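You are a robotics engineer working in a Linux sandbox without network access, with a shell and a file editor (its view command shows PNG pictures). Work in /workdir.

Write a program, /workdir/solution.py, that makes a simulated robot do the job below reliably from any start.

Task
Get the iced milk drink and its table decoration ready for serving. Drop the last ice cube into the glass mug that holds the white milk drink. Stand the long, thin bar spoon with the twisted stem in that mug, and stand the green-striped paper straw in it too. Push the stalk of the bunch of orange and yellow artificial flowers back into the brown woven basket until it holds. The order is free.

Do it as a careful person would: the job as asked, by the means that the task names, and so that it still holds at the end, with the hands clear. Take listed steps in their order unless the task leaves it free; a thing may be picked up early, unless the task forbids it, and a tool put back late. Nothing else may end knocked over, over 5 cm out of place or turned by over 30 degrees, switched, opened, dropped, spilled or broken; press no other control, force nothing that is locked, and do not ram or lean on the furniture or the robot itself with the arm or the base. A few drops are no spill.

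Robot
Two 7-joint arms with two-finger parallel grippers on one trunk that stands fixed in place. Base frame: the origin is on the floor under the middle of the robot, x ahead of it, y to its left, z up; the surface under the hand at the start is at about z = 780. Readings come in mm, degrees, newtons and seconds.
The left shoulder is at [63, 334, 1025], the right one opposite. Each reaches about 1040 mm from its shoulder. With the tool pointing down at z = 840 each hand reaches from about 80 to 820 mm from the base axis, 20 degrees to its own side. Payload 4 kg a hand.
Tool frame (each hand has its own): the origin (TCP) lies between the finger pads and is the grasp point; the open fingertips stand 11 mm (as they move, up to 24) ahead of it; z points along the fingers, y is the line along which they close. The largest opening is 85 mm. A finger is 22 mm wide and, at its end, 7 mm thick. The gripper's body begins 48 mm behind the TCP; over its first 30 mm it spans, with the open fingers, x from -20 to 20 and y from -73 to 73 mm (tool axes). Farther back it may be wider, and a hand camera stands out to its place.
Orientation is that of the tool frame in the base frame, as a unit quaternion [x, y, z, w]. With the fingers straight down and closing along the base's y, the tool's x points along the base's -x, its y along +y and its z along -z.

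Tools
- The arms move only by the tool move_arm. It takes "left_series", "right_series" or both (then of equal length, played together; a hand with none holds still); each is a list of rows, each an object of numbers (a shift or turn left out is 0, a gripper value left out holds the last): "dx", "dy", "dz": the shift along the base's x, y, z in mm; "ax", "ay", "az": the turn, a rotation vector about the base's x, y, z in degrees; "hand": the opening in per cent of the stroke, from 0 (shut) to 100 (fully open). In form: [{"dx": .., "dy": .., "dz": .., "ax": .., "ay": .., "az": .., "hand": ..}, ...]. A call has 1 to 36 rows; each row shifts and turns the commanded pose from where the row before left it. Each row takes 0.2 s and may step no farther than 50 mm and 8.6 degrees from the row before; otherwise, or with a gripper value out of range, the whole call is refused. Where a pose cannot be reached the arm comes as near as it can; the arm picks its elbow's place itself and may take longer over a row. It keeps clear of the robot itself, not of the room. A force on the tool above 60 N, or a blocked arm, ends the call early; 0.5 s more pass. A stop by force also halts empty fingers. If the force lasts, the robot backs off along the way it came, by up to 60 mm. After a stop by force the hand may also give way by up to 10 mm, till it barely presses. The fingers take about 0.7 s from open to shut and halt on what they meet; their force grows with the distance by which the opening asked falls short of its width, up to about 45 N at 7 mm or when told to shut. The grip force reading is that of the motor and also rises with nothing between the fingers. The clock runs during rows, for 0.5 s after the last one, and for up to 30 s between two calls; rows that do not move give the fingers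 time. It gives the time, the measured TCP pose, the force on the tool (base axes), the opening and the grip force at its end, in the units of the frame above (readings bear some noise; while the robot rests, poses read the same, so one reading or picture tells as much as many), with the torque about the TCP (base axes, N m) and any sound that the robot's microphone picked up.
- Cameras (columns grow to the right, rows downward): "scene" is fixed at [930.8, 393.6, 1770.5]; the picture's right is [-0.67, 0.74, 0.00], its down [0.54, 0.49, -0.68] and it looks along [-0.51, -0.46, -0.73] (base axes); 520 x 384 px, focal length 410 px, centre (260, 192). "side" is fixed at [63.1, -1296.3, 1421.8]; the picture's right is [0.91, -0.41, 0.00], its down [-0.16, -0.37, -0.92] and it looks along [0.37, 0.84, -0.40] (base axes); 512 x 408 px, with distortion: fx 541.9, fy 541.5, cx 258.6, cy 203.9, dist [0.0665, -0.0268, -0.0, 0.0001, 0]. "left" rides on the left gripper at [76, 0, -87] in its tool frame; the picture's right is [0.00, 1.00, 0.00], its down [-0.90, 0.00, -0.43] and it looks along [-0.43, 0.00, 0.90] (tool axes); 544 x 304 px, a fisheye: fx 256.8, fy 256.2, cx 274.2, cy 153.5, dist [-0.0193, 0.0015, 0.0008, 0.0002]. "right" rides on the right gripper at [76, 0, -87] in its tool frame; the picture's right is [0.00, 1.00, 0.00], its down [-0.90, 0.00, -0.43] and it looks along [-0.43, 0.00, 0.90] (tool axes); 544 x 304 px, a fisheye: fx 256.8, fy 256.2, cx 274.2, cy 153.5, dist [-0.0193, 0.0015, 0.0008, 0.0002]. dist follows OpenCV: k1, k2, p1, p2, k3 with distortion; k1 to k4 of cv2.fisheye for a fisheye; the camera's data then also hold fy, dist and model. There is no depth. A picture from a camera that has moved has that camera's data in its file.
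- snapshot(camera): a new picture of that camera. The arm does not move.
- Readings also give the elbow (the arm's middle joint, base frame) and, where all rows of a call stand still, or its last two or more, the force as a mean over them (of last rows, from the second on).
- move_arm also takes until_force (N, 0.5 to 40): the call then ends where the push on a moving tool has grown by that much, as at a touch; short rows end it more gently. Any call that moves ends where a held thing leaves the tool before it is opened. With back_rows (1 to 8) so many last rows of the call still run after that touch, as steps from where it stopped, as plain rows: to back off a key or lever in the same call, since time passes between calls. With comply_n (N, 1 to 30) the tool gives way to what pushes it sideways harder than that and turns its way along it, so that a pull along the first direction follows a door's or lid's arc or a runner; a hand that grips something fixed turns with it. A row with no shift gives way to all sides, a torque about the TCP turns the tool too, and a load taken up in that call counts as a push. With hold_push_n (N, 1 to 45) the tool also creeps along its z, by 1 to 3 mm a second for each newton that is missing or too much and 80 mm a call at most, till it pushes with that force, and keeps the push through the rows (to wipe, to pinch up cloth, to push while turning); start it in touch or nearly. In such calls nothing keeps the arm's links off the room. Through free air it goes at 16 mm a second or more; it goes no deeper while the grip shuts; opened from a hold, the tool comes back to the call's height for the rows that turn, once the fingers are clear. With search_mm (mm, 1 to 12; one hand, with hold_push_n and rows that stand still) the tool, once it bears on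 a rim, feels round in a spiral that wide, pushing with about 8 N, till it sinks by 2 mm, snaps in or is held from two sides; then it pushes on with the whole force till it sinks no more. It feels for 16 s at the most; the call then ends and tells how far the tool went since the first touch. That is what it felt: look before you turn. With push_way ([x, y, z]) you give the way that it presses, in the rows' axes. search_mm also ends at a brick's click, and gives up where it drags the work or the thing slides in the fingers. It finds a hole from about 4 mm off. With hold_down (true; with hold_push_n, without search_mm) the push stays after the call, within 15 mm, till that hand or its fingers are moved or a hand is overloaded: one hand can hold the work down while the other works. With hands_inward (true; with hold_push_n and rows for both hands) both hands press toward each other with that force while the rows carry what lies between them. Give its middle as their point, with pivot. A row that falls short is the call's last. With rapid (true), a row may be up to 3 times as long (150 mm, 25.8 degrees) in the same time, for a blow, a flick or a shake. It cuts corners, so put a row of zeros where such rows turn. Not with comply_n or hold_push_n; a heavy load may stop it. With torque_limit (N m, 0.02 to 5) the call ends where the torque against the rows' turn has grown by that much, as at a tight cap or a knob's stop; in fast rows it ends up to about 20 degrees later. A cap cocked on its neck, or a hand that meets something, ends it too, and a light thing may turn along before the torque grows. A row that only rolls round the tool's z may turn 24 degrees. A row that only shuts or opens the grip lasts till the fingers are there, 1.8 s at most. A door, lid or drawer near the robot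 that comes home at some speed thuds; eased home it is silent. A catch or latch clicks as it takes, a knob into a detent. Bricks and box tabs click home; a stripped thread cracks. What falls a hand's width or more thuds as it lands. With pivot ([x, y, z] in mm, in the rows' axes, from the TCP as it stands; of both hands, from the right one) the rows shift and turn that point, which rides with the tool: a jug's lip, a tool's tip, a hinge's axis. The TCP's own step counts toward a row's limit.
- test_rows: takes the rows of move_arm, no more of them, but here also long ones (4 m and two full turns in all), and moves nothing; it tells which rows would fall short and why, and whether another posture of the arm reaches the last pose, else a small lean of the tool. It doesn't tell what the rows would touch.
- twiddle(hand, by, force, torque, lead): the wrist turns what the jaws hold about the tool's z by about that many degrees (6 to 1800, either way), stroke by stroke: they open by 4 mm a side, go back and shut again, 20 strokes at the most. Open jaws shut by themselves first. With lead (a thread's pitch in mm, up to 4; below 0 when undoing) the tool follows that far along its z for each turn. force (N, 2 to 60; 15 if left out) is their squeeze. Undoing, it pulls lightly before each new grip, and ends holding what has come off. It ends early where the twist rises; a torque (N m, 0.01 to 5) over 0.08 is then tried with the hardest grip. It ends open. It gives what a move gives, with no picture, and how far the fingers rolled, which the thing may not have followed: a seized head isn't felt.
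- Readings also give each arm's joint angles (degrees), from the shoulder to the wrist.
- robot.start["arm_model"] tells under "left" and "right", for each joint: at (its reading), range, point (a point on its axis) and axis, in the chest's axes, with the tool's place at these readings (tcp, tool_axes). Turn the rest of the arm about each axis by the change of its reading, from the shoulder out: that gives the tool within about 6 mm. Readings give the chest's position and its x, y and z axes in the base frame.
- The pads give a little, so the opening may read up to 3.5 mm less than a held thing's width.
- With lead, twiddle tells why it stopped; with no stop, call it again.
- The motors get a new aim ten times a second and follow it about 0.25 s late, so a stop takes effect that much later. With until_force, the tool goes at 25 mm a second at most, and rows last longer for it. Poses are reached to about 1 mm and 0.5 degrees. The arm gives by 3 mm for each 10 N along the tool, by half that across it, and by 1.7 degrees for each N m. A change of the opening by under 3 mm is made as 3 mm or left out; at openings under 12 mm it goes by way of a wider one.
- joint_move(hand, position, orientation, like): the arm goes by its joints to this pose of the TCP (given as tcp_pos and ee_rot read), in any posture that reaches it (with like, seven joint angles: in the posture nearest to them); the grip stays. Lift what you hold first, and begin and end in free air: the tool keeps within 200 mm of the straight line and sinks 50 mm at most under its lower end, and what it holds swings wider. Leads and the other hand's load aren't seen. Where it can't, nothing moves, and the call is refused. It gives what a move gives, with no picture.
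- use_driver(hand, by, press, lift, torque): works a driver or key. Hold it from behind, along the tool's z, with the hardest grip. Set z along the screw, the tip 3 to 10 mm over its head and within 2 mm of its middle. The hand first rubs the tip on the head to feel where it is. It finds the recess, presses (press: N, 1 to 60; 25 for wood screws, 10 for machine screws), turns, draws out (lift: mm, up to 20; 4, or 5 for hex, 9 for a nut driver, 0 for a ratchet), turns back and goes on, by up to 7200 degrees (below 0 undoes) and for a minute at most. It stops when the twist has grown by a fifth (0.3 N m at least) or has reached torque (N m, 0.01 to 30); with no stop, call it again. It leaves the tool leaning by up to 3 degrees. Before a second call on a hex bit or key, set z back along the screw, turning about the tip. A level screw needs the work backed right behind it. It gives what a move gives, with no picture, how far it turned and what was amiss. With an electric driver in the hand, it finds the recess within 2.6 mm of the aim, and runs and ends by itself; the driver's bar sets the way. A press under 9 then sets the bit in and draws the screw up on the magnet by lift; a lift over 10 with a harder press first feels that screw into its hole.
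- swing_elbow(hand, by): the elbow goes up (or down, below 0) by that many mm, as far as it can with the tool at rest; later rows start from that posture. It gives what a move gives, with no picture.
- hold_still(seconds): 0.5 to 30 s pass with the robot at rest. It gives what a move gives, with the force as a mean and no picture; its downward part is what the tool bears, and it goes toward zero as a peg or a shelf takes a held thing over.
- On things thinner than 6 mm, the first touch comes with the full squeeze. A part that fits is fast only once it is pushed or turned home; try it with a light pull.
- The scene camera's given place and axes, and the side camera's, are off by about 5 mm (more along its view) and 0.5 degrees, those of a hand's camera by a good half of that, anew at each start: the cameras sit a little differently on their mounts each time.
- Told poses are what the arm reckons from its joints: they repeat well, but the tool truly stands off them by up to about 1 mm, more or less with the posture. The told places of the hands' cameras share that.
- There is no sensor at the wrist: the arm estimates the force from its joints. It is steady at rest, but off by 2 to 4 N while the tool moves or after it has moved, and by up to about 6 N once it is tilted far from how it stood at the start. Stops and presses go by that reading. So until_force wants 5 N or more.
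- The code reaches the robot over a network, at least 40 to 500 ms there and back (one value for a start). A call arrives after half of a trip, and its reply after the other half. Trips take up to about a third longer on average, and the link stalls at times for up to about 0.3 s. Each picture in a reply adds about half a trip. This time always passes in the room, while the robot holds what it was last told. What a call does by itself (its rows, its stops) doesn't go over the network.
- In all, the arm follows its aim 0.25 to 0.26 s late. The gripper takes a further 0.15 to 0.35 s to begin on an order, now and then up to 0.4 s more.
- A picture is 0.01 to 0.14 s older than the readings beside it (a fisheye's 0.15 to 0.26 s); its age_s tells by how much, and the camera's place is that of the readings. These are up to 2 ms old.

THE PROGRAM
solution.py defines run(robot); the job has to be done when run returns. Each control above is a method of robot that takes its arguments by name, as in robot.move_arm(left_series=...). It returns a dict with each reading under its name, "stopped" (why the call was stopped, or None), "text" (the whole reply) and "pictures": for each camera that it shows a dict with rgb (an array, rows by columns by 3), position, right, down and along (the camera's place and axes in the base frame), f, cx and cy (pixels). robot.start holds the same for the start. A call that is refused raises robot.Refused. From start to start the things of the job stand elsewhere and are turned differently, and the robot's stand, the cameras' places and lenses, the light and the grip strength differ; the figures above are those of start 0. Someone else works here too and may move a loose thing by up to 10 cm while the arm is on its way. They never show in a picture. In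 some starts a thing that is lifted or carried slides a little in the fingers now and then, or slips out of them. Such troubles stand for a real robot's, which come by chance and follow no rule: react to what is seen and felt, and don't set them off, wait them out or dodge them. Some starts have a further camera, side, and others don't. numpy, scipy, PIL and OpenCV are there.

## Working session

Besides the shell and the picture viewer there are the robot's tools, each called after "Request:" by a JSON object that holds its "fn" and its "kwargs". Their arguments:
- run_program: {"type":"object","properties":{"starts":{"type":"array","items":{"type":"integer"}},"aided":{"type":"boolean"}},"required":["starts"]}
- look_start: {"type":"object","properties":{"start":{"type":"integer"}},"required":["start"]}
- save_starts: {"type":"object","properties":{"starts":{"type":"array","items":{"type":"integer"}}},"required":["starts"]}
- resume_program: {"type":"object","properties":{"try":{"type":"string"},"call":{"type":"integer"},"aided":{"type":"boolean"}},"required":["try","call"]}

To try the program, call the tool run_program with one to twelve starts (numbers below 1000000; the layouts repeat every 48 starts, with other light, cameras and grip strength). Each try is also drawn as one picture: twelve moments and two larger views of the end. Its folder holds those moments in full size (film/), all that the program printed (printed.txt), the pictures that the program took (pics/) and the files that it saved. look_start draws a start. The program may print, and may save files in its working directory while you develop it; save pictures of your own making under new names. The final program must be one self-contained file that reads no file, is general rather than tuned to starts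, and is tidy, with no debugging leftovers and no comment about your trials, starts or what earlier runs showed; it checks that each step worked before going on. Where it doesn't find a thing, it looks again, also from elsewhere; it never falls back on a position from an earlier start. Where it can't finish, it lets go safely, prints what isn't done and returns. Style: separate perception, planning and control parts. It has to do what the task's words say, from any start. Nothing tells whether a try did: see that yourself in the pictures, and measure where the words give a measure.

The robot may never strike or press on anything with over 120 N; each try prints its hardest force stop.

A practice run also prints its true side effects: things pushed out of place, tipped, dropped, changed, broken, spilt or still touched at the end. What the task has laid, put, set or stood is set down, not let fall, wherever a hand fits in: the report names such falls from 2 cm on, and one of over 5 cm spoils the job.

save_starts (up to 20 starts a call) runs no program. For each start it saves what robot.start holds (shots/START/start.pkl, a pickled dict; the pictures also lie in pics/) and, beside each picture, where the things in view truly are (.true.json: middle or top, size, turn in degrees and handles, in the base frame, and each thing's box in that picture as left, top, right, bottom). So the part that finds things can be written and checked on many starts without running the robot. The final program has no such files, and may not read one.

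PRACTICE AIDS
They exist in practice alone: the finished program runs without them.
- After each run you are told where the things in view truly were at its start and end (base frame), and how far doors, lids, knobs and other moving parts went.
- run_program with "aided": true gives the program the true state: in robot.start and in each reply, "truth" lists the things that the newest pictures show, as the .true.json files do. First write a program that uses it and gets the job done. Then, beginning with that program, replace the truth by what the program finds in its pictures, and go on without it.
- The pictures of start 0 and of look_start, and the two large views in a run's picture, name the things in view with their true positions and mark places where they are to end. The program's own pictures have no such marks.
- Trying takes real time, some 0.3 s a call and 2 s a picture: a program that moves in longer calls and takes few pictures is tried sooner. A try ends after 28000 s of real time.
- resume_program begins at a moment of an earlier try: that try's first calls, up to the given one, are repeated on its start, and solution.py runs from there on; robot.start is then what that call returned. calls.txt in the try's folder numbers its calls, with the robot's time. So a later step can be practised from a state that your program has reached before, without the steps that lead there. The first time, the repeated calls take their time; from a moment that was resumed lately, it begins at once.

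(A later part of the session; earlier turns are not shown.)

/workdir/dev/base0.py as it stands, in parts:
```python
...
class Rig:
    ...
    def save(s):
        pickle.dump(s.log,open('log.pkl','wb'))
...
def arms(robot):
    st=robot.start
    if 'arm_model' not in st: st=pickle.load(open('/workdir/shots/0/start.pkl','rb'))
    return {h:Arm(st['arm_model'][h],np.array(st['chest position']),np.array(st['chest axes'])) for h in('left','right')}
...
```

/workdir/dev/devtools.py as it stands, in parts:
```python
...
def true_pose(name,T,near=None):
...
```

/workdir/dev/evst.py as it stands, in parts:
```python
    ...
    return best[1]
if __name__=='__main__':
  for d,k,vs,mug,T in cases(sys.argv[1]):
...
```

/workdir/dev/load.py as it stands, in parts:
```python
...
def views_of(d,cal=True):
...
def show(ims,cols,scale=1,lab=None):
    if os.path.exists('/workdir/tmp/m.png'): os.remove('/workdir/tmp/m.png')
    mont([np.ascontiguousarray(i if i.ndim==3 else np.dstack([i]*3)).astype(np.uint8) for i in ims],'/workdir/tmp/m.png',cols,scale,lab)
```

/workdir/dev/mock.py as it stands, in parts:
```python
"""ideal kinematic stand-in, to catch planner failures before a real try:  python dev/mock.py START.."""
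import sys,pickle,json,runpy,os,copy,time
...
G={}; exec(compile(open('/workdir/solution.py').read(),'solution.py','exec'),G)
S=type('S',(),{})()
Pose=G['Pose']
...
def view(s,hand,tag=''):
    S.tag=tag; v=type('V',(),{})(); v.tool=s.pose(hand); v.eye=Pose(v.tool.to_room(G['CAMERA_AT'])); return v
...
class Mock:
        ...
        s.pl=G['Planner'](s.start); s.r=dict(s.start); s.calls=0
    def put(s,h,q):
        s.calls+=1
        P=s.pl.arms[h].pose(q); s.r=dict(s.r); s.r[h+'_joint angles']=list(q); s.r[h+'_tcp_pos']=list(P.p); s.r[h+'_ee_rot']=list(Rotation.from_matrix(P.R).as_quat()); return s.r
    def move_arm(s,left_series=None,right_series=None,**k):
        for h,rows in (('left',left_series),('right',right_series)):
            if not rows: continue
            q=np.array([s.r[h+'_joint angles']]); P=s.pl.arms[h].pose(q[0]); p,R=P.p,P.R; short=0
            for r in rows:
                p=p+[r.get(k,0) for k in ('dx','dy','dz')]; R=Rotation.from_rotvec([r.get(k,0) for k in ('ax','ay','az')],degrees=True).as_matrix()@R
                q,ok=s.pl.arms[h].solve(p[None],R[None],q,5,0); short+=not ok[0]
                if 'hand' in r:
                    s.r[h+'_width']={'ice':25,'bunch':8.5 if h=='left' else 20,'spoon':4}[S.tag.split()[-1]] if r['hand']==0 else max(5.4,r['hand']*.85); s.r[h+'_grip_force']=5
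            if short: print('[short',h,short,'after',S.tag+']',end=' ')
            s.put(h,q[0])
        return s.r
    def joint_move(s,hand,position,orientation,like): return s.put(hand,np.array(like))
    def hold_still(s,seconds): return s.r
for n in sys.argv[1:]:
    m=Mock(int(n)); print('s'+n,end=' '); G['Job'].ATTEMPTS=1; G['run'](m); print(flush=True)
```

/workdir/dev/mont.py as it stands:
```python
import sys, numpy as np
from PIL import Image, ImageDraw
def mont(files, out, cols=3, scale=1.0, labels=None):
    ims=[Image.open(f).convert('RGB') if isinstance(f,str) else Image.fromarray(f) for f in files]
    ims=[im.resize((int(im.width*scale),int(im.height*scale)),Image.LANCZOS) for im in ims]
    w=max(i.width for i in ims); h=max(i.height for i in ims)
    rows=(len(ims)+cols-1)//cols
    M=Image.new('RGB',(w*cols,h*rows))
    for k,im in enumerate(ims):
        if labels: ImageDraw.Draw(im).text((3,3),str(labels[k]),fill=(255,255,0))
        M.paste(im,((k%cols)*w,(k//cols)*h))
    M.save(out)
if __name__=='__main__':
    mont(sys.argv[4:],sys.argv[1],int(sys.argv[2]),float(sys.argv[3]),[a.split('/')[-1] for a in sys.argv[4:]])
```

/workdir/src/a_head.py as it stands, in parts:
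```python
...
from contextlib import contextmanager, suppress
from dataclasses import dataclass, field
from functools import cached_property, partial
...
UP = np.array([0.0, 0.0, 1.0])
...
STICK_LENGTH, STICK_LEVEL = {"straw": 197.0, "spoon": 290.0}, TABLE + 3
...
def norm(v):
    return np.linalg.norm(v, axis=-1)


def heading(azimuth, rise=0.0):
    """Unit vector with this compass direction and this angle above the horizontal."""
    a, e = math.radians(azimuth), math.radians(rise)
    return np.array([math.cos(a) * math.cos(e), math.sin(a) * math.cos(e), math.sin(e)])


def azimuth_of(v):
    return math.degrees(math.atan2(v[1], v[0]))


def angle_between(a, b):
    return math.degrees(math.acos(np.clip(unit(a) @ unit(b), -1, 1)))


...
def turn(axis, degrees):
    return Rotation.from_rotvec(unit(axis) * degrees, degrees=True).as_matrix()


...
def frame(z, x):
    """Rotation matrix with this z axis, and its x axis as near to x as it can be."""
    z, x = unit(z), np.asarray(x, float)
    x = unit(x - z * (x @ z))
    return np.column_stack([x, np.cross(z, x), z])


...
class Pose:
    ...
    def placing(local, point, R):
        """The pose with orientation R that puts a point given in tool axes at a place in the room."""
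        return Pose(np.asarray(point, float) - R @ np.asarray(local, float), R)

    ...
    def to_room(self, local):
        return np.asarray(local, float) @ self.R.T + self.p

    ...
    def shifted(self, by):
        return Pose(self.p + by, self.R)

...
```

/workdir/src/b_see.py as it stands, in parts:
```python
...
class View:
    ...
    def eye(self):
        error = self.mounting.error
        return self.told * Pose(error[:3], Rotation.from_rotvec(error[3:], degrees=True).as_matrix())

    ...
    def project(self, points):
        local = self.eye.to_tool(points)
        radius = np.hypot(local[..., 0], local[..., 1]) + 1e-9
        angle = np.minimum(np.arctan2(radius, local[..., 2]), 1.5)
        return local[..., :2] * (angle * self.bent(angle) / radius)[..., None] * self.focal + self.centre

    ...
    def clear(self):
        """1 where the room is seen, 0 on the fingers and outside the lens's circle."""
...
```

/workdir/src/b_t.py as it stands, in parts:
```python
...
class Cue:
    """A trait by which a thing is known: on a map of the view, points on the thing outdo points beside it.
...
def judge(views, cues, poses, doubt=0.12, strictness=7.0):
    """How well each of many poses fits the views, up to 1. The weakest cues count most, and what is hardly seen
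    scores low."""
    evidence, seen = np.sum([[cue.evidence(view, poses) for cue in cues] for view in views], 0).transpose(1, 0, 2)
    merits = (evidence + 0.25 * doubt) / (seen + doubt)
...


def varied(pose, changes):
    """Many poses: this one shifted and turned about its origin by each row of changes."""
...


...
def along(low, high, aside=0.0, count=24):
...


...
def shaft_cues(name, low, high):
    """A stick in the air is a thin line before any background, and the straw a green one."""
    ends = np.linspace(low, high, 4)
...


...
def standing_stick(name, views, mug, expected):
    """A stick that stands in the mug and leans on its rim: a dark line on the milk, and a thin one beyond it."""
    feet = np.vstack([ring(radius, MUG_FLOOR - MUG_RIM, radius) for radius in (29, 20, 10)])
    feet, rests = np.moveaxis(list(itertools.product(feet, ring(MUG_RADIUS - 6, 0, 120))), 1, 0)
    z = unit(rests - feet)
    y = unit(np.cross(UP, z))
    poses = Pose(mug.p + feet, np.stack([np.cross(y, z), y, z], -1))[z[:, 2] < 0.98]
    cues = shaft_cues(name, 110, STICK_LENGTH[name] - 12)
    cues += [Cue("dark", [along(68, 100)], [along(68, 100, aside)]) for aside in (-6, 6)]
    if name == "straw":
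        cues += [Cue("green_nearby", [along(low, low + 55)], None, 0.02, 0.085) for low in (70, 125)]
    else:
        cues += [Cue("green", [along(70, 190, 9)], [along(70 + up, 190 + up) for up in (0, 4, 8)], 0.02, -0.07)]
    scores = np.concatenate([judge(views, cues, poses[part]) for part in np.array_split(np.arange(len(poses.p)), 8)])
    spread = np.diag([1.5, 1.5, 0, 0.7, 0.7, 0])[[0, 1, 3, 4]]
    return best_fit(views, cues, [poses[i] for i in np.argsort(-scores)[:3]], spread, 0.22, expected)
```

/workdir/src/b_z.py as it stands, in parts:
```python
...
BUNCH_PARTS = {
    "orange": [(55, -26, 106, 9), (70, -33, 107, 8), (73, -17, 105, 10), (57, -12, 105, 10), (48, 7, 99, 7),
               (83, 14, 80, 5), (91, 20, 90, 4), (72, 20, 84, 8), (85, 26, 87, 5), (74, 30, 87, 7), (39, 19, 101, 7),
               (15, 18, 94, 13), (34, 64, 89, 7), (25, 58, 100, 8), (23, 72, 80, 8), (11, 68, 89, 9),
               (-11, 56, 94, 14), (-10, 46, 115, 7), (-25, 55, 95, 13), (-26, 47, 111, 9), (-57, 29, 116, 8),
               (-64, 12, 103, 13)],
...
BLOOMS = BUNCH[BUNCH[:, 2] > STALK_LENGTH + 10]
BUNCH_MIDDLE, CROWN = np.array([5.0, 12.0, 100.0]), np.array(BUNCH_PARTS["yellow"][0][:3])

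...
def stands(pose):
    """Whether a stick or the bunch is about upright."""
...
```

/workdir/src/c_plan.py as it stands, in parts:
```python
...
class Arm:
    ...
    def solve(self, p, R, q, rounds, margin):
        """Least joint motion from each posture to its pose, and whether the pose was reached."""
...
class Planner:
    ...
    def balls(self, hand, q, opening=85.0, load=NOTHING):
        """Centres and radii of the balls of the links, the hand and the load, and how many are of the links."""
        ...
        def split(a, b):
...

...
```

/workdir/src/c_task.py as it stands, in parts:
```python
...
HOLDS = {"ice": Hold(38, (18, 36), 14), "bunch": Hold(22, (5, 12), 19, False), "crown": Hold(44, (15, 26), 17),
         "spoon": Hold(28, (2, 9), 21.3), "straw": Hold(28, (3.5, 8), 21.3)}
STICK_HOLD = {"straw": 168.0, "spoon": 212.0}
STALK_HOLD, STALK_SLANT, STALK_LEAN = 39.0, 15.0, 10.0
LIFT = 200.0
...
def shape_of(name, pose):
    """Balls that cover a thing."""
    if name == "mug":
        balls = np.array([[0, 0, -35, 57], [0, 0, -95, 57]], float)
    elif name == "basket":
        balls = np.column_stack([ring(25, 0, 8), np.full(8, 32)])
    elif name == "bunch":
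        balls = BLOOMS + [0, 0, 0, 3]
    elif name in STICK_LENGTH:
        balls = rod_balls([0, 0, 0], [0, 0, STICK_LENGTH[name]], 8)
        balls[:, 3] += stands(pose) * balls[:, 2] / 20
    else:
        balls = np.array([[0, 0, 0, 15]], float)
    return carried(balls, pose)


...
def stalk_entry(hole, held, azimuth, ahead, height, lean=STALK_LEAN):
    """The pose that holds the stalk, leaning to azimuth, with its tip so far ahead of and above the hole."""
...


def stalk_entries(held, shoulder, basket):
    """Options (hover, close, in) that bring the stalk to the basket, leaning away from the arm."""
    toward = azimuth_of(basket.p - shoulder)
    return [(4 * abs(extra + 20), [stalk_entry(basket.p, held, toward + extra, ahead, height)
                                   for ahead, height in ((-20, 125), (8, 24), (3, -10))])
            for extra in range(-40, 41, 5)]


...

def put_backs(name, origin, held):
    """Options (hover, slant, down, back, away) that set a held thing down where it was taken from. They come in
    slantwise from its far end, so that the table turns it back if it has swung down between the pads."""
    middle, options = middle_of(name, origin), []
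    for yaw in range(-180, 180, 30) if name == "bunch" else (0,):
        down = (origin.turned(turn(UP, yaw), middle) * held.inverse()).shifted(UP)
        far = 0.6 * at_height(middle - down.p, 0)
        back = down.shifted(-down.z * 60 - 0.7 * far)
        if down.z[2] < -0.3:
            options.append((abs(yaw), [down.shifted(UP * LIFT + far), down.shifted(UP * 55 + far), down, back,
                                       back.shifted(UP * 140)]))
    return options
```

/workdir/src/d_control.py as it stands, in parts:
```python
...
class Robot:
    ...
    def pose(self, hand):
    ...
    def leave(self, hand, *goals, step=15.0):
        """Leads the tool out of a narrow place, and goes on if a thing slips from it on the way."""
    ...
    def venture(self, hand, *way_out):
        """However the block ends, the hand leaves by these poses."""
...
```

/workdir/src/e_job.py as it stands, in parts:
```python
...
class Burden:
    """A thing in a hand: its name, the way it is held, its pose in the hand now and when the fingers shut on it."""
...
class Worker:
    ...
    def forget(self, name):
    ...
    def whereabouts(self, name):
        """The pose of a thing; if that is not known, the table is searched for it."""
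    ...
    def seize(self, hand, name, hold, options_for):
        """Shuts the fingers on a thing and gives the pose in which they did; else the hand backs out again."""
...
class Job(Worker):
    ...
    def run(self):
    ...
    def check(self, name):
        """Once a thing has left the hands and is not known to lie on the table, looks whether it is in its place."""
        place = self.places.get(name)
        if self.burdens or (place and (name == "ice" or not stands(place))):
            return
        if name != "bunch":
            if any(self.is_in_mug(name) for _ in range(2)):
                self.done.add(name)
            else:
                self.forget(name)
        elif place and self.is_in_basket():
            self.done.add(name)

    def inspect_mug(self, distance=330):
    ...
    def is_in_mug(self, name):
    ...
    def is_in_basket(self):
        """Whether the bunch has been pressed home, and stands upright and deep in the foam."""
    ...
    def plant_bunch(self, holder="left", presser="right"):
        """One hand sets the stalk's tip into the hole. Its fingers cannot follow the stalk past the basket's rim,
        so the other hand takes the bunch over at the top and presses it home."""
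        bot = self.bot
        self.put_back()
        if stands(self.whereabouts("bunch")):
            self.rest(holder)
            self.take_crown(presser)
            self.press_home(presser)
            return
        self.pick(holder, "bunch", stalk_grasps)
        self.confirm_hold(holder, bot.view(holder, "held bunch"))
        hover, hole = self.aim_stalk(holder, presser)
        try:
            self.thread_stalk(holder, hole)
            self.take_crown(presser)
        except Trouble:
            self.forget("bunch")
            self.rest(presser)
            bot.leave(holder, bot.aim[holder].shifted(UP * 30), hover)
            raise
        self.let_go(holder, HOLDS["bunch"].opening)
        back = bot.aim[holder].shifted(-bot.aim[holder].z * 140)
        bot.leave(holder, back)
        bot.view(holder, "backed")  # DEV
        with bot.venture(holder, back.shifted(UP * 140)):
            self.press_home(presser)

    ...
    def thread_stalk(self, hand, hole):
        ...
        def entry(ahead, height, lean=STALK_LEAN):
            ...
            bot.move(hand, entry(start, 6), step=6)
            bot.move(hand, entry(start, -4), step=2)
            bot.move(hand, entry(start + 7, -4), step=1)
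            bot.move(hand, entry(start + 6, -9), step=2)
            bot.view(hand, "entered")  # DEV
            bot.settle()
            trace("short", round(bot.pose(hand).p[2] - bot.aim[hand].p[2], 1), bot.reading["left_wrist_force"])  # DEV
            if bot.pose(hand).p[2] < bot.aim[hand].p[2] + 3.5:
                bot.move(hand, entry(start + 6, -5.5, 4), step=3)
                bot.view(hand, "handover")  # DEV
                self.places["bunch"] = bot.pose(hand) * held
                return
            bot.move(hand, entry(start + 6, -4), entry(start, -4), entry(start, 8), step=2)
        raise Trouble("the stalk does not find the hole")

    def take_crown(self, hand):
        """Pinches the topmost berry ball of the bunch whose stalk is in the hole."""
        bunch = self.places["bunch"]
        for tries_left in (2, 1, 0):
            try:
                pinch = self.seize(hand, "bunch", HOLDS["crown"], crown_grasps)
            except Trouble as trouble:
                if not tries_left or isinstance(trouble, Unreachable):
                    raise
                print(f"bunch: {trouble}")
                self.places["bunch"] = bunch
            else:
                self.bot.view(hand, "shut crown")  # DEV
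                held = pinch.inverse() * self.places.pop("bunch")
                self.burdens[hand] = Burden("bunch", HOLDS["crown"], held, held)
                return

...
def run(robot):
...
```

View /workdir/tmp/m.png

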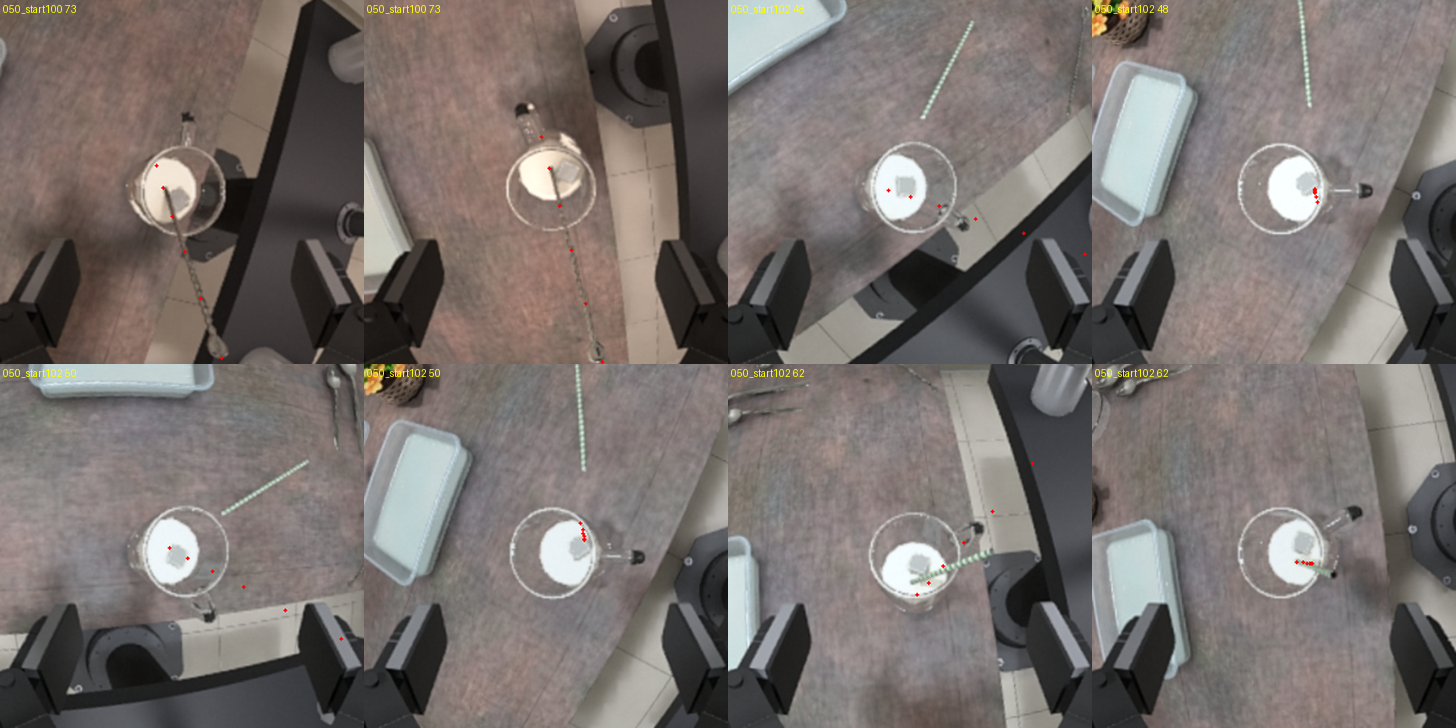

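```bash
cd /workdir && python - <<'E'
p='src/b_t.py'; s=open(p).read()
a=s.index('    cues = shaft_cues(name, 110, STICK_LENGTH[name] - 12)'); b=s.index('    scores = np.concatenate([judge(views, cues, poses[part])')
s=s[:a]+'''    cues = shaft_cues(name, 110, STICK_LENGTH[name] - 12)
    if name == "straw":
        cues += [Cue("green_nearby", [along(low, low + 55)], None, 0.02, 0.085) for low in (70, 125)]
    else:
        cues += [Cue("dark", [along(68, 100)], [along(68, 100, aside)], 0.1, MARGIN) for aside in (-6, 6)]
        cues += [Cue("green", [along(70, 190, 9)], [along(70 + up, 190 + up) for up in (0, 4, 8)], 0.02, -0.07)]
'''+s[b:]
open(p,'w').write(s)
E
sed -i 's/^if __name__/MARGIN=float(sys.argv[2]) if len(sys.argv)>2 else 0.2\nif __name__/' dev/evst.py
export OMP_NUM_THREADS=1; (python dev/evst.py '049*,050*' 0.15 > tmp/a.txt 2>&1 & python dev/evst.py '049*,050*' 0.3 > tmp/b.txt 2>&1; wait); paste tmp/a.txt <(awk '{print $4,$5,$6,$7}' tmp/b.txt)
```

```text
049_start100 13 spoon out -0.01       straw out -0.36       dist 334	out -0.21 straw out
049_start100 102 spoon IN   0.41 e 5.4 straw out -0.34       dist 335	IN 0.39 e 4.4
049_start100 110 spoon IN   0.31 e 3.4 straw IN   0.39 e 8.7 dist 334	IN 0.30 e 3.4
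049_start100 150 spoon IN   0.40 e15.3 straw IN   0.38 e 3.3 dist 334	IN 0.36 e17.6 straw
049_start101 13 spoon out -0.20       straw out -0.32       dist 329	out -0.29 straw out
049_start101 15 spoon out -0.08       straw out -0.39       dist 236	out -0.27 straw out
049_start101 185 spoon IN   0.36 e 8.1 straw out -0.40       dist 330	IN 0.33 e 8.3
049_start102 13 spoon out -0.08       straw out -0.38       dist 331	out -0.22 straw out
049_start102 125 spoon IN   0.23 e 0.8 straw out -0.44       dist 331	IN 0.04 e11.8 straw
049_start102 133 spoon IN   0.31 e 1.3 straw IN   0.67 e13.6 dist 331	IN 0.13 e 1.2
049_start103 13 spoon out -0.04       straw out -0.33       dist 332	out -0.36 straw out
049_start103 146 spoon IN   0.37 e 2.2 straw out -0.26       dist 333	IN 0.36 e 2.6
049_start103 154 spoon IN   0.54 e 8.4 straw IN   0.35 e 4.2 dist 332	IN 0.52 e 8.4
050_start100 15 spoon out -0.05       straw out -0.35       dist 244	out -0.29 straw out
050_start100 73 spoon IN   0.23 e 1.9 straw out -0.35       dist 335	IN 0.23 e 1.8
050_start100 85 spoon IN   0.29 e 2.4 straw IN   0.57 e 2.2 dist 334	IN 0.28 e 1.7
050_start101 15 spoon out -0.01       straw out -0.32       dist 239	out -0.33 straw out
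050_start101 44 spoon IN   0.37 e 2.6 straw out -0.39       dist 330	IN 0.36 e 2.5
050_start101 56 spoon IN   0.36 e 2.2 straw IN   0.61 e 5.2 dist 330	IN 0.30 e 2.2
050_start102 15 spoon out -0.04       straw out -0.38       dist 240	out -0.26 straw out
050_start102 48 spoon out -0.04       straw out -0.44       dist 330	out -0.34 straw out
050_start102 50 spoon out -0.04       straw out -0.39       dist 330	out -0.37 straw out
050_start102 62 spoon out  0.12       straw IN   0.33 e 5.4 dist 331	out 0.11 straw IN
050_start103 17 spoon out -0.10       straw out -0.29       dist 243	out -0.31 straw out
050_start103 46 spoon IN   0.46 e 1.3 straw out -0.32       dist 333	IN 0.46 e 1.3
050_start103 58 spoon IN   0.50 e 7.5 straw IN   0.41 e 7.6 dist 332	IN 0.45 e 2.2
050_start110 15 spoon out -0.06       straw out -0.44       dist 241	out -0.13 straw out
050_start110 44 spoon IN   0.57 e 1.9 straw out -0.43       dist 331	IN 0.54 e 2.0
050_start110 56 spoon IN   0.36 e 3.3 straw IN   0.31 e 6.4 dist 331	IN 0.33 e 3.4
050_start143 15 spoon out -0.07       straw out -0.39       dist 245	out -0.23 straw out
```

```bash
cd /workdir && python - <<'E'
import json,glob,collections,numpy as np
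D=collections.defaultdict(list)
for f in glob.glob('shots/*/pics/*.true.json'):
    for t in json.load(open(f))['things']:
        if 'centre' in t: D[t['name']].append(t)
for n,L in D.items():
    c=np.array([t['centre'] for t in L]); print(n,len(L),c.min(0),c.max(0),{k:v for k,v in L[0].items() if k in('size','foot_top_z','handles')})
E
python -c "
from PIL import Image
Image.open('/workdir/shots/2/pics/000_scene.png').resize((1040,768)).save('/workdir/tmp/m.png')"
```

```text
ice cube 192 [ 772. -375.  796.] [ 872. -274.  796.] {'size': [25.0, 25.0, 22.0], 'foot_top_z': [785.0, 807.0]}
glass mug 192 [308. -94. 846.] [561. 177. 846.] {'size': [137.0, 88.0, 132.0], 'foot_top_z': [780.0, 912.0]}
bar spoon 192 [ 282. -497.  782.] [553. -73. 784.] {'size': [290.0, 24.0, 7.0], 'foot_top_z': [780.0, 788.0], 'handles': [[319.0, -384.0, 783.0]]}
paper straw 192 [ 301. -471.  783.] [590. -73. 783.] {'size': [197.0, 6.0, 6.0], 'foot_top_z': [780.0, 786.0]}
woven flower basket 192 [ 523. -277.  826.] [ 944. -102.  826.] {'size': [111.0, 111.0, 93.0], 'foot_top_z': [780.0, 873.0]}
artificial flower bunch 188 [423. 204. 825.] [528. 304. 836.] {'size': [133.0, 173.0, 150.0], 'foot_top_z': [715.0, 957.0]}
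clear plastic tub 76 [650.   0. 812.] [750. 100. 812.] {'size': [251.0, 178.0, 64.0], 'foot_top_z': [780.0, 844.0]}
coconut jelly 68 [649.   0. 790.] [749. 100. 790.] {}
spoon 12 [ 620. -420.  789.] [ 670. -370.  789.] {'size': [189.0, 39.0, 18.0], 'foot_top_z': [780.0, 798.0], 'handles': [[594.0, -418.0, 788.0]]}
teaspoon 4 [ 590. -540.  787.] [ 590. -540.  787.] {'size': [140.0, 29.0, 14.0], 'foot_top_z': [780.0, 794.0], 'handles': [[571.0, -542.0, 787.0]]}
serving spoon 4 [ 650. -435.  791.] [ 650. -435.  791.] {'size': [268.0, 57.0, 21.0], 'foot_top_z': [780.0, 802.0], 'handles': [[612.0, -437.0, 790.0]]}
```

View /workdir/tmp/m.png

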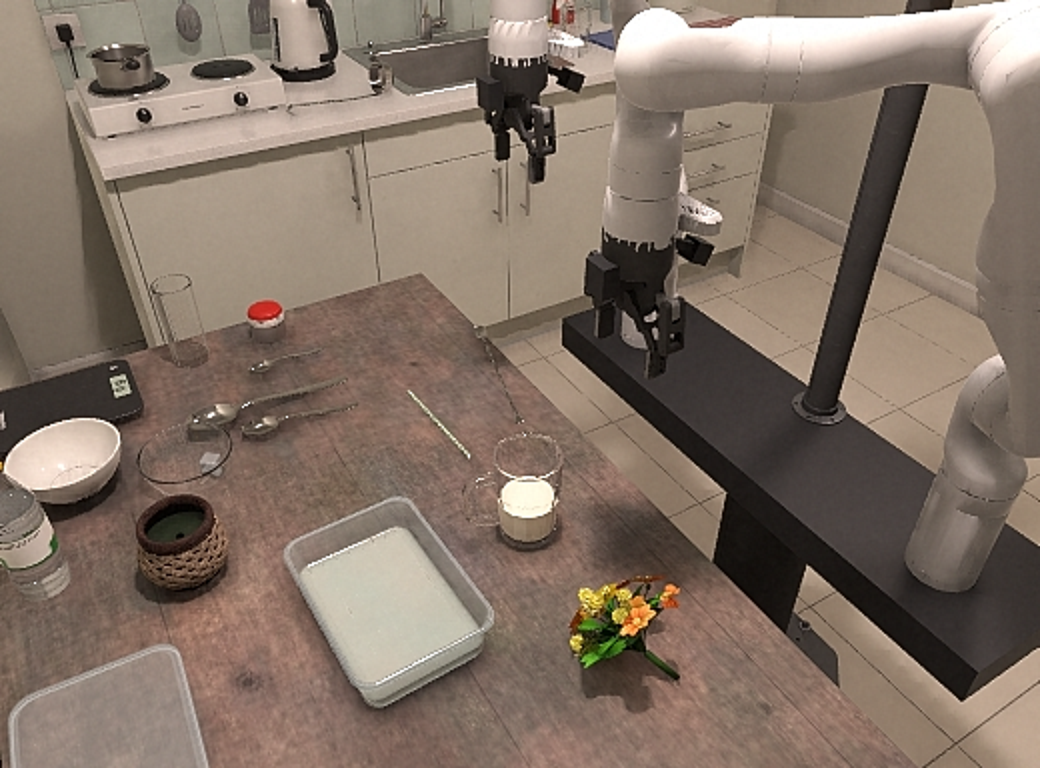

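```bash
cd /workdir && python - <<'E'
p='src/b_t.py'; s=open(p).read()
s=s.replace('0.1, MARGIN)','0.1, 0.15)').replace('[:3]], spread, 0.22, expected)','[:3]], spread, 0.13, expected)')
s=s.replace('"""A stick that stands in the mug and leans on its rim: a dark line on the milk, and a thin one beyond it."""','"""A stick that stands in the mug and leans on its rim: a thin line that is green, or else dark on the milk."""')
open(p,'w').write(s)
p='src/c_task.py'; s=open(p).read()
a=s.index('def stalk_entries('); b=s.index('def put_backs(')
s=s[:a]+'''def stalk_exit(pose):
    """The way (back, away) of a hand that has let go of the stalk: out from under the blooms, then up."""
    back = pose.shifted(-pose.z * 130 + UP * 10)
    return [back, back.shifted(UP * 140)]


def stalk_entries(held, shoulder, basket):
    """Options (hover, close, in, raised, back, away) that bring the stalk to the basket, leaning away from the arm."""
    toward, options = azimuth_of(basket.p - shoulder), []
    for extra in range(-45, 46, 5):
        spots = ((-20, 125), (8, 24), (3, -10), (3, -5.5, STALK_RAISED))
        poses = [stalk_entry(basket.p, held, toward + extra, *spot) for spot in spots]
        options.append((3 * abs(extra + 20), poses + stalk_exit(poses[-1])))
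    return options


def crown_grasps(hold, bunch):
    """Options (hover, near, pinch) that take the topmost berry ball of a bunch that stands: best from above, and with
    the fingers closing across the row of high blooms in which it stands."""
    row, options = bunch.R @ heading(CROWN_ROW), []
    for azimuth, pitch in itertools.product(range(-180, 180, 12), (88, 70, 55, 45, 36)):
        R = frame(heading(azimuth, -pitch), heading(azimuth, 90 - pitch))
        pinch = Pose.placing([-3 * R[2, 0], 0, hold.depth], bunch.to_room(CROWN), R)
        askew = max(0, abs(angle_between(R[:, 1], row) - 90) - 25)
        options.append(((88 - pitch) / 2 + 1.2 * askew,
                        [pinch.shifted(-pinch.z * 90 + UP * 25), pinch.shifted(-pinch.z * 50), pinch]))
    return options


'''+s[b:]
s=s.replace('STALK_HOLD, STALK_SLANT, STALK_LEAN = 39.0, 15.0, 10.0','STALK_HOLD, STALK_SLANT, STALK_LEAN, STALK_RAISED = 39.0, 15.0, 10.0, 4.0')
open(p,'w').write(s)
p='src/b_z.py'; s=open(p).read()
s=s.replace('''BUNCH_MIDDLE, CROWN = np.array([5.0, 12.0, 100.0]), np.array(BUNCH_PARTS["yellow"][0][:3])''','''BUNCH_MIDDLE = np.array([5.0, 12.0, 100.0])
CROWN, CROWN_ROW = np.array(BUNCH_PARTS["yellow"][0][:3]), -30.0''')
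open(p,'w').write(s)
p='src/a_head.py'; s=open(p).read()
s=s.replace('from dataclasses import dataclass, field','from dataclasses import dataclass, field, replace')
open(p,'w').write(s)
p='src/e_job.py'; s=open(p).read()
s=s.replace('''        back = bot.aim[holder].shifted(-bot.aim[holder].z * 140)
        bot.leave(holder, back)
        bot.view(holder, "backed")  # DEV
        with bot.venture(holder, back.shifted(UP * 140)):
''','''        back, away = stalk_exit(bot.aim[holder])
        bot.leave(holder, back)
        bot.view(holder, "backed")  # DEV
        with bot.venture(holder, away):
''')
s=s.replace('entry(start + 6, -5.5, 4)','entry(start + 6, -5.5, STALK_RAISED)')
s=s.replace('''        for tries_left in (2, 1, 0):
            try:
                pinch = self.seize(hand, "bunch", HOLDS["crown"], crown_grasps)
            except Trouble as trouble:
                if not tries_left or isinstance(trouble, Unreachable):
                    raise
''','''        for tries_left, higher in ((2, 0), (1, 2.5), (0, -2.5)):
            hold = replace(HOLDS["crown"], depth=HOLDS["crown"].depth + higher)
            try:
                pinch = self.seize(hand, "bunch", hold, partial(crown_grasps, hold))
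            except Trouble as trouble:
                if not tries_left or isinstance(trouble, Unreachable):
                    raise
''').replace('Burden("bunch", HOLDS["crown"], held, held)','Burden("bunch", hold, held, held)')
s=s.replace('''        if name != "bunch":
            if any(self.is_in_mug(name) for _ in range(2)):
                self.done.add(name)
            else:
                self.forget(name)
        elif place and self.is_in_basket():
            self.done.add(name)
''','''        if name == "bunch":
            if place and self.is_in_basket():
                self.done.add(name)
        elif name in self.last_seen and norm((self.last_seen[name] - self.whereabouts("mug").p)[:2]) < 200:
            if any(self.is_in_mug(name) for _ in range(2)):
                self.done.add(name)
            else:
                self.forget(name)
''')
open(p,'w').write(s)

p='dev/mock.py'; s=open(p).read()
s=s.replace('''    def put(s,h,q):
        s.calls+=1
''','''    def clear(s,h,q):
        job=S.job; C,r,nl=s.pl.balls(h,q,s.r[h+'_width']); T=S.T
        def cyl(c,rad,top): return (np.hypot(np.maximum(np.linalg.norm(C[...,:2]-c[:2],axis=-1)-rad,0),np.maximum(C[...,2]-top,0))-r).min()
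        m=np.array(T['glass mug_top']['top']); out={}
        if 'ice' not in job.burdens and not (S.tag.endswith('ice') and job.burdens or S.tag=='hover mug' or S.tag=='release ice'): out['mug']=cyl(m,44,912)
        out['handle']=min(cyl(m+G['heading'](T['glass mug']['yaw'])*d,7,897) for d in (50,62,74,85))
        if not S.tag.split()[-1] in('hole','15','entered','handover','crown'): out['basket']=cyl(np.array(T['woven flower basket']['centre']),52,873)
        t=T['clear plastic tub']; L=(C-np.array(t['centre']))@G['turn'](G['UP'],t['yaw']); out['tub']=(np.linalg.norm(np.maximum(np.abs(L)-[125,89,32],0),axis=-1)-r).min()
        for n,p in job.places.items():
            if n in('spoon','straw','bunch') and n not in S.tag and not(n=='bunch' and S.tag.split()[-1] in('handover','crown','backed')):
                b=G['carried'](G['BLOOMS'] if n=='bunch' else G['rod_balls']([0,0,0],[0,0,G['STICK_LENGTH'][n]],3),p)
                out[n]=(np.linalg.norm(C[:,:,None]-b[:,:3],axis=-1)-r[:,None]-b[:,3]).min()
        for n,v in out.items():
            if v<10: k=f'{h[0]}-{n}({S.tag})'; S.close[k]=min(S.close.get(k,99),round(v))
    def put(s,h,q):
        s.calls+=1
''')
s=s.replace("q,ok=s.pl.arms[h].solve(p[None],R[None],q,5,0); short+=not ok[0]","q,ok=s.pl.arms[h].solve(p[None],R[None],q,5,0); short+=not ok[0]; s.clear(h,q)")
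s=s.replace("    def joint_move(s,hand,position,orientation,like): return s.put(hand,np.array(like))","    def joint_move(s,hand,position,orientation,like): s.clear(hand,np.linspace(s.r[hand+'_joint angles'],like,8)); return s.put(hand,np.array(like))")
s=s.replace("G['run'](m); print(flush=True)","S.close={}; S.tag='start'; S.job=G['Job'](m); S.job.run(); print(S.close or '',flush=True)")
s=s.replace("if 'ice' not in job.burdens and not (S.tag.endswith('ice') and job.burdens or S.tag=='hover mug' or S.tag=='release ice')","if S.tag not in('hover mug','release ice')")
open(p,'w').write(s)
E
sed -i 's/^MARGIN=.*//' dev/evst.py; dev/b.sh dev && time bash dev/mockall.sh | sed -E 's/ice[0-9]+ mug[0-9]+ //; s/mug[0-9]+@[0-9]+ //g'
```

```text
s0 bun28 bas18 bun96 spo43 str13 {'l-tub(entered)': 6, 'l-tub(shut crown)': 6}
s1 bun68 bas67 bun13 spo70 str7 
s2 bun121 bas94 bun168 spo16 str26 {'l-tub(entered)': 6, 'l-tub(shut crown)': 6}
s3 bun73 bas19 bun97 spo108 str22 {'r-basket(near ice)': 8, 'r-basket(at ice)': 9, 'l-tub(entered)': 6, 'l-tub(shut crown)': 6}
s4 bun113 bas18 bun139 spo46 str11 {'l-tub(entered)': 7, 'l-tub(shut crown)': 7}
s5 bun28 bas45 bun15 spo27 str38 {'l-tub(entered)': 6, 'l-tub(shut crown)': 6}
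s6 bun112 bas18 bun141 spo60 str26 {'l-tub(entered)': 5, 'l-tub(shut crown)': 5}
s7 bun42 bas28 bun12 spo86 str95 
s8 bun47 bas19 bun48 spo64 str66 
s9 bun140 bas40 bun163 spo12 str19 {'l-tub(entered)': 8, 'l-tub(shut crown)': 8, 'r-tub(near straw)': 6, 'r-tub(at straw)': 6}
s10 bun125 bas17 bun120 spo12 str22 {'l-tub(entered)': 5, 'l-tub(shut crown)': 5}
s11 bun113 bas18 bun115 spo58 str11 {'l-tub(entered)': 5, 'l-tub(shut crown)': 5}
s12 bun41 bas18 bun57 spo127 str23 {'l-tub(entered)': 6, 'l-tub(shut crown)': 6}
s13 bun8 bas36 bun88 spo47 str10 {'l-tub(entered)': 5, 'l-tub(shut crown)': 5}
s14 bun70 bas18 bun136 spo44 str24 {'l-tub(entered)': 8, 'l-tub(shut crown)': 8}
s15 bun113 bas31 bun53 spo45 str20 
s16 bun52 bas20 bun20 spo155 str20 
s17 bun75 bas18 bun113 spo74 str24 {'r-basket(near ice)': 1, 'r-basket(at ice)': 2, 'r-basket(shut ice)': 6, 'l-tub(entered)': 8, 'l-tub(shut crown)': 8}
s18 bun9 bas17 bun93 spo10 str15 {'r-basket(near ice)': -1, 'r-basket(at ice)': 2, 'r-basket(shut ice)': 4, 'l-tub(entered)': 6, 'l-tub(shut crown)': 6}
s19 bun75 bas108 bun31 spo24 str11 
s20 bun144 bas34 bun155 spo21 str24 {'l-tub(entered)': 10, 'l-tub(shut crown)': 10}
s21 bun65 bas19 bun88 spo9 str9 {'r-basket(near ice)': 6, 'r-basket(at ice)': 8, 'l-tub(entered)': 7, 'l-tub(shut crown)': 7}
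s22 bun117 bas18 bun139 spo52 str35 {'l-tub(entered)': 8, 'l-tub(shut crown)': 8}
s23 bun67 bas47 bun47 spo14 str53 {'l-tub(entered)': 5, 'l-tub(shut crown)': 5}
s24 bun71 bas18 bun143 spo22 str11 {'r-basket(near ice)': 2, 'r-basket(at ice)': 3, 'r-basket(shut ice)': 7}
s25 bun68 bas19 bun49 spo137 str12 {'l-tub(entered)': 8, 'l-tub(shut crown)': 8}
s26 bun41 bas18 bun51 spo43 str37 {'l-tub(entered)': 9, 'l-tub(shut crown)': 9}
s27 bun55 bas60 bun12 spo53 str27 
s28 bun68 bas18 bun134 spo24 str9 {'l-tub(entered)': 5, 'l-tub(shut crown)': 5}
s29 bun69 bas34 bun12 spo58 str10 
s30 bun50 bas68 bun11 spo46 str69 
s31 bun71 bas18 bun134 spo27 str14 {'l-tub(entered)': 6, 'l-tub(shut crown)': 6}
s32 bun44 bas18 bun46 spo41 str17 {'l-tub(entered)': 7, 'l-tub(shut crown)': 7, 'r-tub(near straw)': 3, 'r-tub(at straw)': 3}
s33 bun100 bas17 bun75 spo12 str13 {'l-tub(entered)': 5, 'l-tub(shut crown)': 5}
s34 bun75 bas46 bun74 spo61 str51 {'l-tub(entered)': 5, 'l-tub(shut crown)': 5, 'r-handle(hover straw)': 9, 'r-handle(near straw)': -5, 'r-handle(at straw)': -5, 'r-handle(shut straw)': -3}
s35 bun75 bas32 bun62 spo15 str51 {'r-basket(near ice)': -2, 'r-basket(at ice)': -2, 'r-basket(shut ice)': 8, 'r-handle(near straw)': -3, 'r-handle(at straw)': -3, 'r-handle(shut straw)': 3}
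s36 bun48 bas18 bun43 spo44 str33 {'l-tub(entered)': 7, 'l-tub(shut crown)': 7}
s37 bun28 bas44 bun33 spo47 str82 {'r-bunch(near straw)': 10}
s38 bun144 bas26 bun158 spo13 str28 {'l-tub(entered)': 6, 'l-tub(shut crown)': 6}
s39 bun125 bas18 bun57 spo22 str148 {'l-tub(entered)': 7, 'l-tub(shut crown)': 7, 'r-bunch(near straw)': 6, 'r-bunch(shut straw)': 10}
s40 bun41 bas33 bun47 spo104 str45 {'l-tub(entered)': 5, 'l-tub(shut crown)': 5}
s41 bun71 bas18 bun108 spo8 str13 {'l-tub(entered)': 5, 'l-tub(shut crown)': 5}
s42 bun71 bas81 bun30 spo25 str14 {'l-tub(entered)': 6, 'l-tub(shut crown)': 6}
s43 bun71 bas17 bun119 spo10 str14 {'l-tub(entered)': 5, 'l-tub(shut crown)': 5}
s44 bun106 bas31 bun105 spo33 str34 {'r-basket(near ice)': 8, 'r-basket(at ice)': 8, 'l-tub(entered)': 5, 'l-tub(shut crown)': 5}
s45 bun119 bas86 bun168 spo17 str18 {'l-tub(entered)': 6, 'l-tub(shut crown)': 6}
s46 bun28 bas18 bun45 spo29 str27 {'l-tub(entered)': 5, 'l-tub(shut crown)': 5}
s47 bun62 bas103 bun13 spo82 str39 {'r-bunch(near spoon)': 6, 'r-bunch(shut spoon)': 9}
real	4m11.150s
user	8m10.839s
sys	0m4.590s
```

```bash
cd /workdir && cat > tmp/x.py <<'E'
exec(open('/workdir/dev/load.py').read())
ims=[];lab=[]
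H=np.array([(44,0,-25),(60,0,-20),(76,0,-24),(87,0,-38),(88,0,-58),(80,0,-78),(62,0,-92),(42,0,-98)],float)
for d in ('050_start100','050_start101','050_start103','050_start110'):
    V=views_of('/workdir/runs/'+d); T={}
    for v in V[:8]: T.update(v.truth)
    mug=true_pose('mug',T); mug=Pose(mug.p,turn(UP,T['glass mug']['yaw']))
    for v in [V[3],V[2]]+[v for v in V if 'watch' in v.tag][:1]:
        c=v.project(mug.to_room([[30,0,-50]]))[0].round().astype(int); r=int(256*110/norm(v.eye.p-mug.p))
        M=np.float32([[300/(2*r),0,0],[0,300/(2*r),0]]); M[:,2]=150-M[0,0]*c
        im=cv2.warpAffine(v.rgb,M,(300,300),flags=cv2.INTER_CUBIC)
        for u in v.project(mug.to_room(H)): cv2.circle(im,tuple(np.round(M@[*u,1]).astype(int)),1,(255,0,0),-1)
        ims.append(im); lab.append(f'{d[4:]} {v.k}')
show(ims,6,0.85,lab)
E
python tmp/x.py
```

```text
(no output)
```

View /workdir/tmp/m.png

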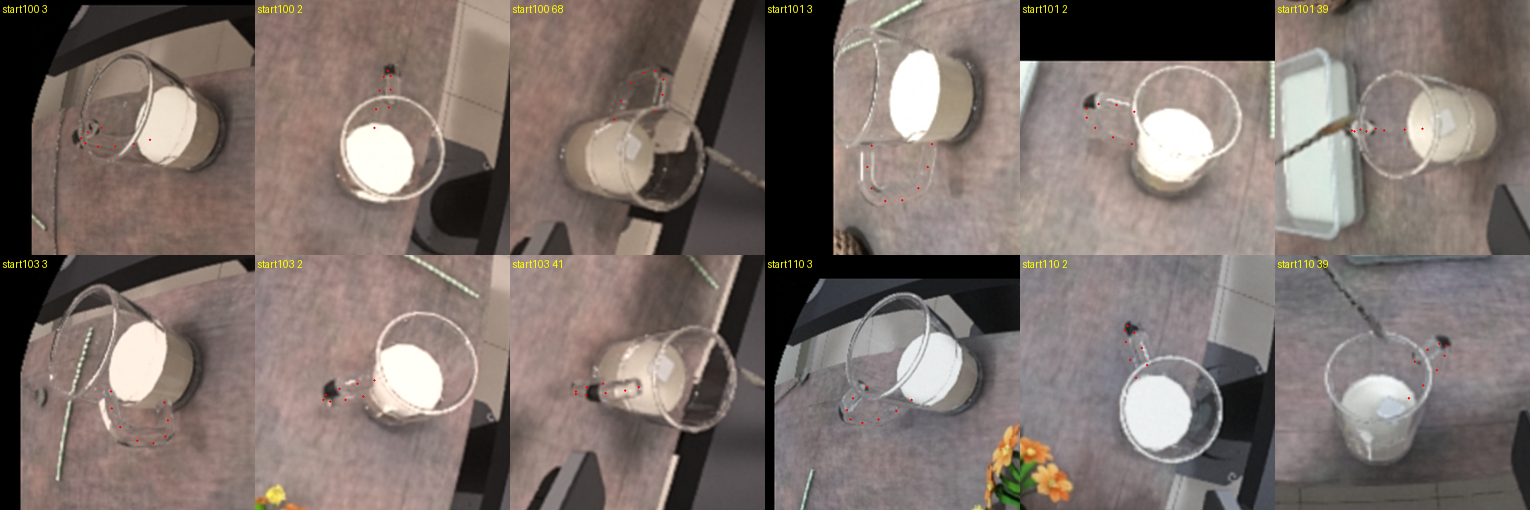

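```bash
cd /workdir && cat > tmp/x.py <<'E'
exec(open('/workdir/dev/load.py').read())
bar=np.linspace([54,0,-19],[84,0,-26],8); bend=np.linspace([79,0,-23],[86,0,-30],4)
side=[0,15,0]
C={'A':[Cue("thin",[bar],[bar+side,bar-side],0.04,rival=np.mean),Cue("dark",[bend],[bend+side,bend-side],0.15,rival=np.mean)],
   'B':[Cue("thin",[bar],[bar+side,bar-side],0.04),Cue("dark",[bend],[bend+side,bend-side],0.15)]}
for d in sorted(glob.glob('/workdir/runs/04[79]_*')+glob.glob('/workdir/runs/050*')):
    V=views_of(d); T={}
    for v in V[:8]: T.update(v.truth)
    mug=true_pose('mug',T); y=T['glass mug']['yaw']; out=[]
    for vs in [V[:8]]+[[a,b] for a,b in zip(V,V[1:]) if 'inspect' in a.tag and 'inspect' in b.tag and norm(a.project(mug.p[None])[0]-a.centre)<40 and norm(b.project(mug.p[None])[0]-b.centre)<40][:1]+[[v] for v in V if v.tag=='hover mug'][:1]:
      for k,cues in C.items():
        yaws=np.arange(0,360,3.); sc=judge(vs,cues,varied(mug,np.array([(0,0,0,0,0,a) for a in yaws])))
        e=(yaws-y+180)%360-180
        out.append(f"{k}{len(vs)} {e[sc.argmax()]:4.0f} {sc[abs(e)<10].max():5.2f}/{sc[abs(e)>20].max():5.2f}")
    print(d[14:],*out,sep=' | ')
E
python tmp/x.py
```

```text
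047_start100 | A8    2  0.41/ 0.25 | B8    2  0.30/ 0.18 | A1    2  0.45/ 0.23 | B1    2  0.39/ 0.11
047_start101 | A8   -4  0.32/ 0.20 | B8   -4  0.20/ 0.07 | A1   86  0.14/ 0.45 | B1   86  0.13/ 0.40
047_start102 | A8    4  0.47/ 0.26 | B8    4  0.31/ 0.17 | A1   -2  0.46/ 0.15 | B1   -2  0.39/ 0.12
047_start103 | A8   -3  0.40/ 0.27 | B8   -3  0.29/ 0.10 | A1 -174  0.15/ 0.21 | B1  -15  0.08/ 0.09
047_start104 | A8   -3  0.68/ 0.21 | B8   -3  0.56/ 0.05 | A1   -3  0.70/ 0.50 | B1   -3  0.70/ 0.15
047_start105 | A8    2  0.33/ 0.30 | B8    2  0.21/ 0.17 | A1   -1  0.60/ 0.22 | B1   -1  0.49/ 0.12
047_start106 | A8   -2  0.56/ 0.16 | B8   -2  0.47/ 0.00 | A1  -38  0.12/ 0.28 | B1    1  0.12/ 0.09
047_start107 | A8   -2  0.45/ 0.33 | B8   -2  0.40/ 0.23 | A1 -152  0.12/ 0.26 | B1 -152  0.09/ 0.21
047_start108 | A8   -1  0.38/ 0.22 | B8   -1  0.23/-0.01 | A1    2  0.38/ 0.29 | B1    2  0.33/ 0.13
047_start109 | A8   -4  0.52/ 0.32 | B8   -1  0.48/ 0.11 | A1    2  0.53/ 0.20 | B1    2  0.51/ 0.12
047_start110 | A8  -93  0.31/ 0.42 | B8    0  0.27/ 0.10 | A1   -3  0.48/ 0.32 | B1   -3  0.40/ 0.26
047_start111 | A8  -48  0.27/ 0.36 | B8  -48 -0.15/ 0.18 | A1 -102  0.10/ 0.36 | B1 -102  0.10/ 0.31
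049_start100 | A8   -1  0.37/ 0.24 | B8   -1  0.30/ 0.17 | A2   -4  0.63/ 0.30 | B2   -4  0.59/ 0.16 | A1   -1  0.35/ 0.30 | B1    2  0.32/ 0.10
049_start101 | A8   -4  0.34/ 0.20 | B8   -4  0.22/ 0.07 | A2   -1  0.61/ 0.18 | B2   -1  0.55/ 0.06 | A1   59  0.04/ 0.20 | B1   59  0.03/ 0.12
049_start102 | A8    1  0.39/ 0.28 | B8    4  0.25/ 0.18 | A2   19  0.12/ 0.17 | B2    1  0.08/ 0.07 | A1   -2  0.50/ 0.20 | B1   -2  0.42/ 0.11
049_start103 | A8   -3  0.39/ 0.26 | B8    0  0.29/ 0.09 | A2   -3  0.62/ 0.23 | B2   -3  0.59/ 0.14 | A1 -159  0.02/ 0.24 | B1  141  0.02/ 0.17
050_start100 | A8   -1  0.42/ 0.26 | B8   -1  0.36/ 0.17 | A2    2  0.57/ 0.23 | B2   -4  0.51/ 0.09 | A1   -1  0.31/ 0.22 | B1    2  0.25/ 0.16
050_start101 | A8   -4  0.33/ 0.20 | B8   -4  0.20/ 0.08 | A2   -4  0.50/ 0.22 | B2   -4  0.45/ 0.14 | A1   59  0.03/ 0.22 | B1   59  0.00/ 0.12
050_start102 | A8    4  0.41/ 0.26 | B8    4  0.25/ 0.14 | A2   -2  0.51/ 0.24 | B2   -2  0.39/ 0.19 | A1   -2  0.50/ 0.24 | B1   -2  0.44/ 0.14
050_start103 | A8   -3  0.43/ 0.27 | B8   -3  0.33/ 0.10 | A2    3  0.51/ 0.21 | B2    3  0.43/ 0.07 | A1   -3  0.39/ 0.21 | B1    3  0.36/ 0.16
050_start110 | A8  -93  0.31/ 0.41 | B8    0  0.25/ 0.09 | A2   -3  0.45/ 0.20 | B2   -3  0.38/ 0.08 | A1   -3  0.61/ 0.31 | B1    0  0.57/ 0.18
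050_start143 | A8    3  0.53/ 0.18 | B8    3  0.44/ 0.05 | A2    3  0.58/ 0.25 | B2    3  0.53/ 0.14 | A1    0  0.64/ 0.26 | B1    0  0.63/ 0.10
```

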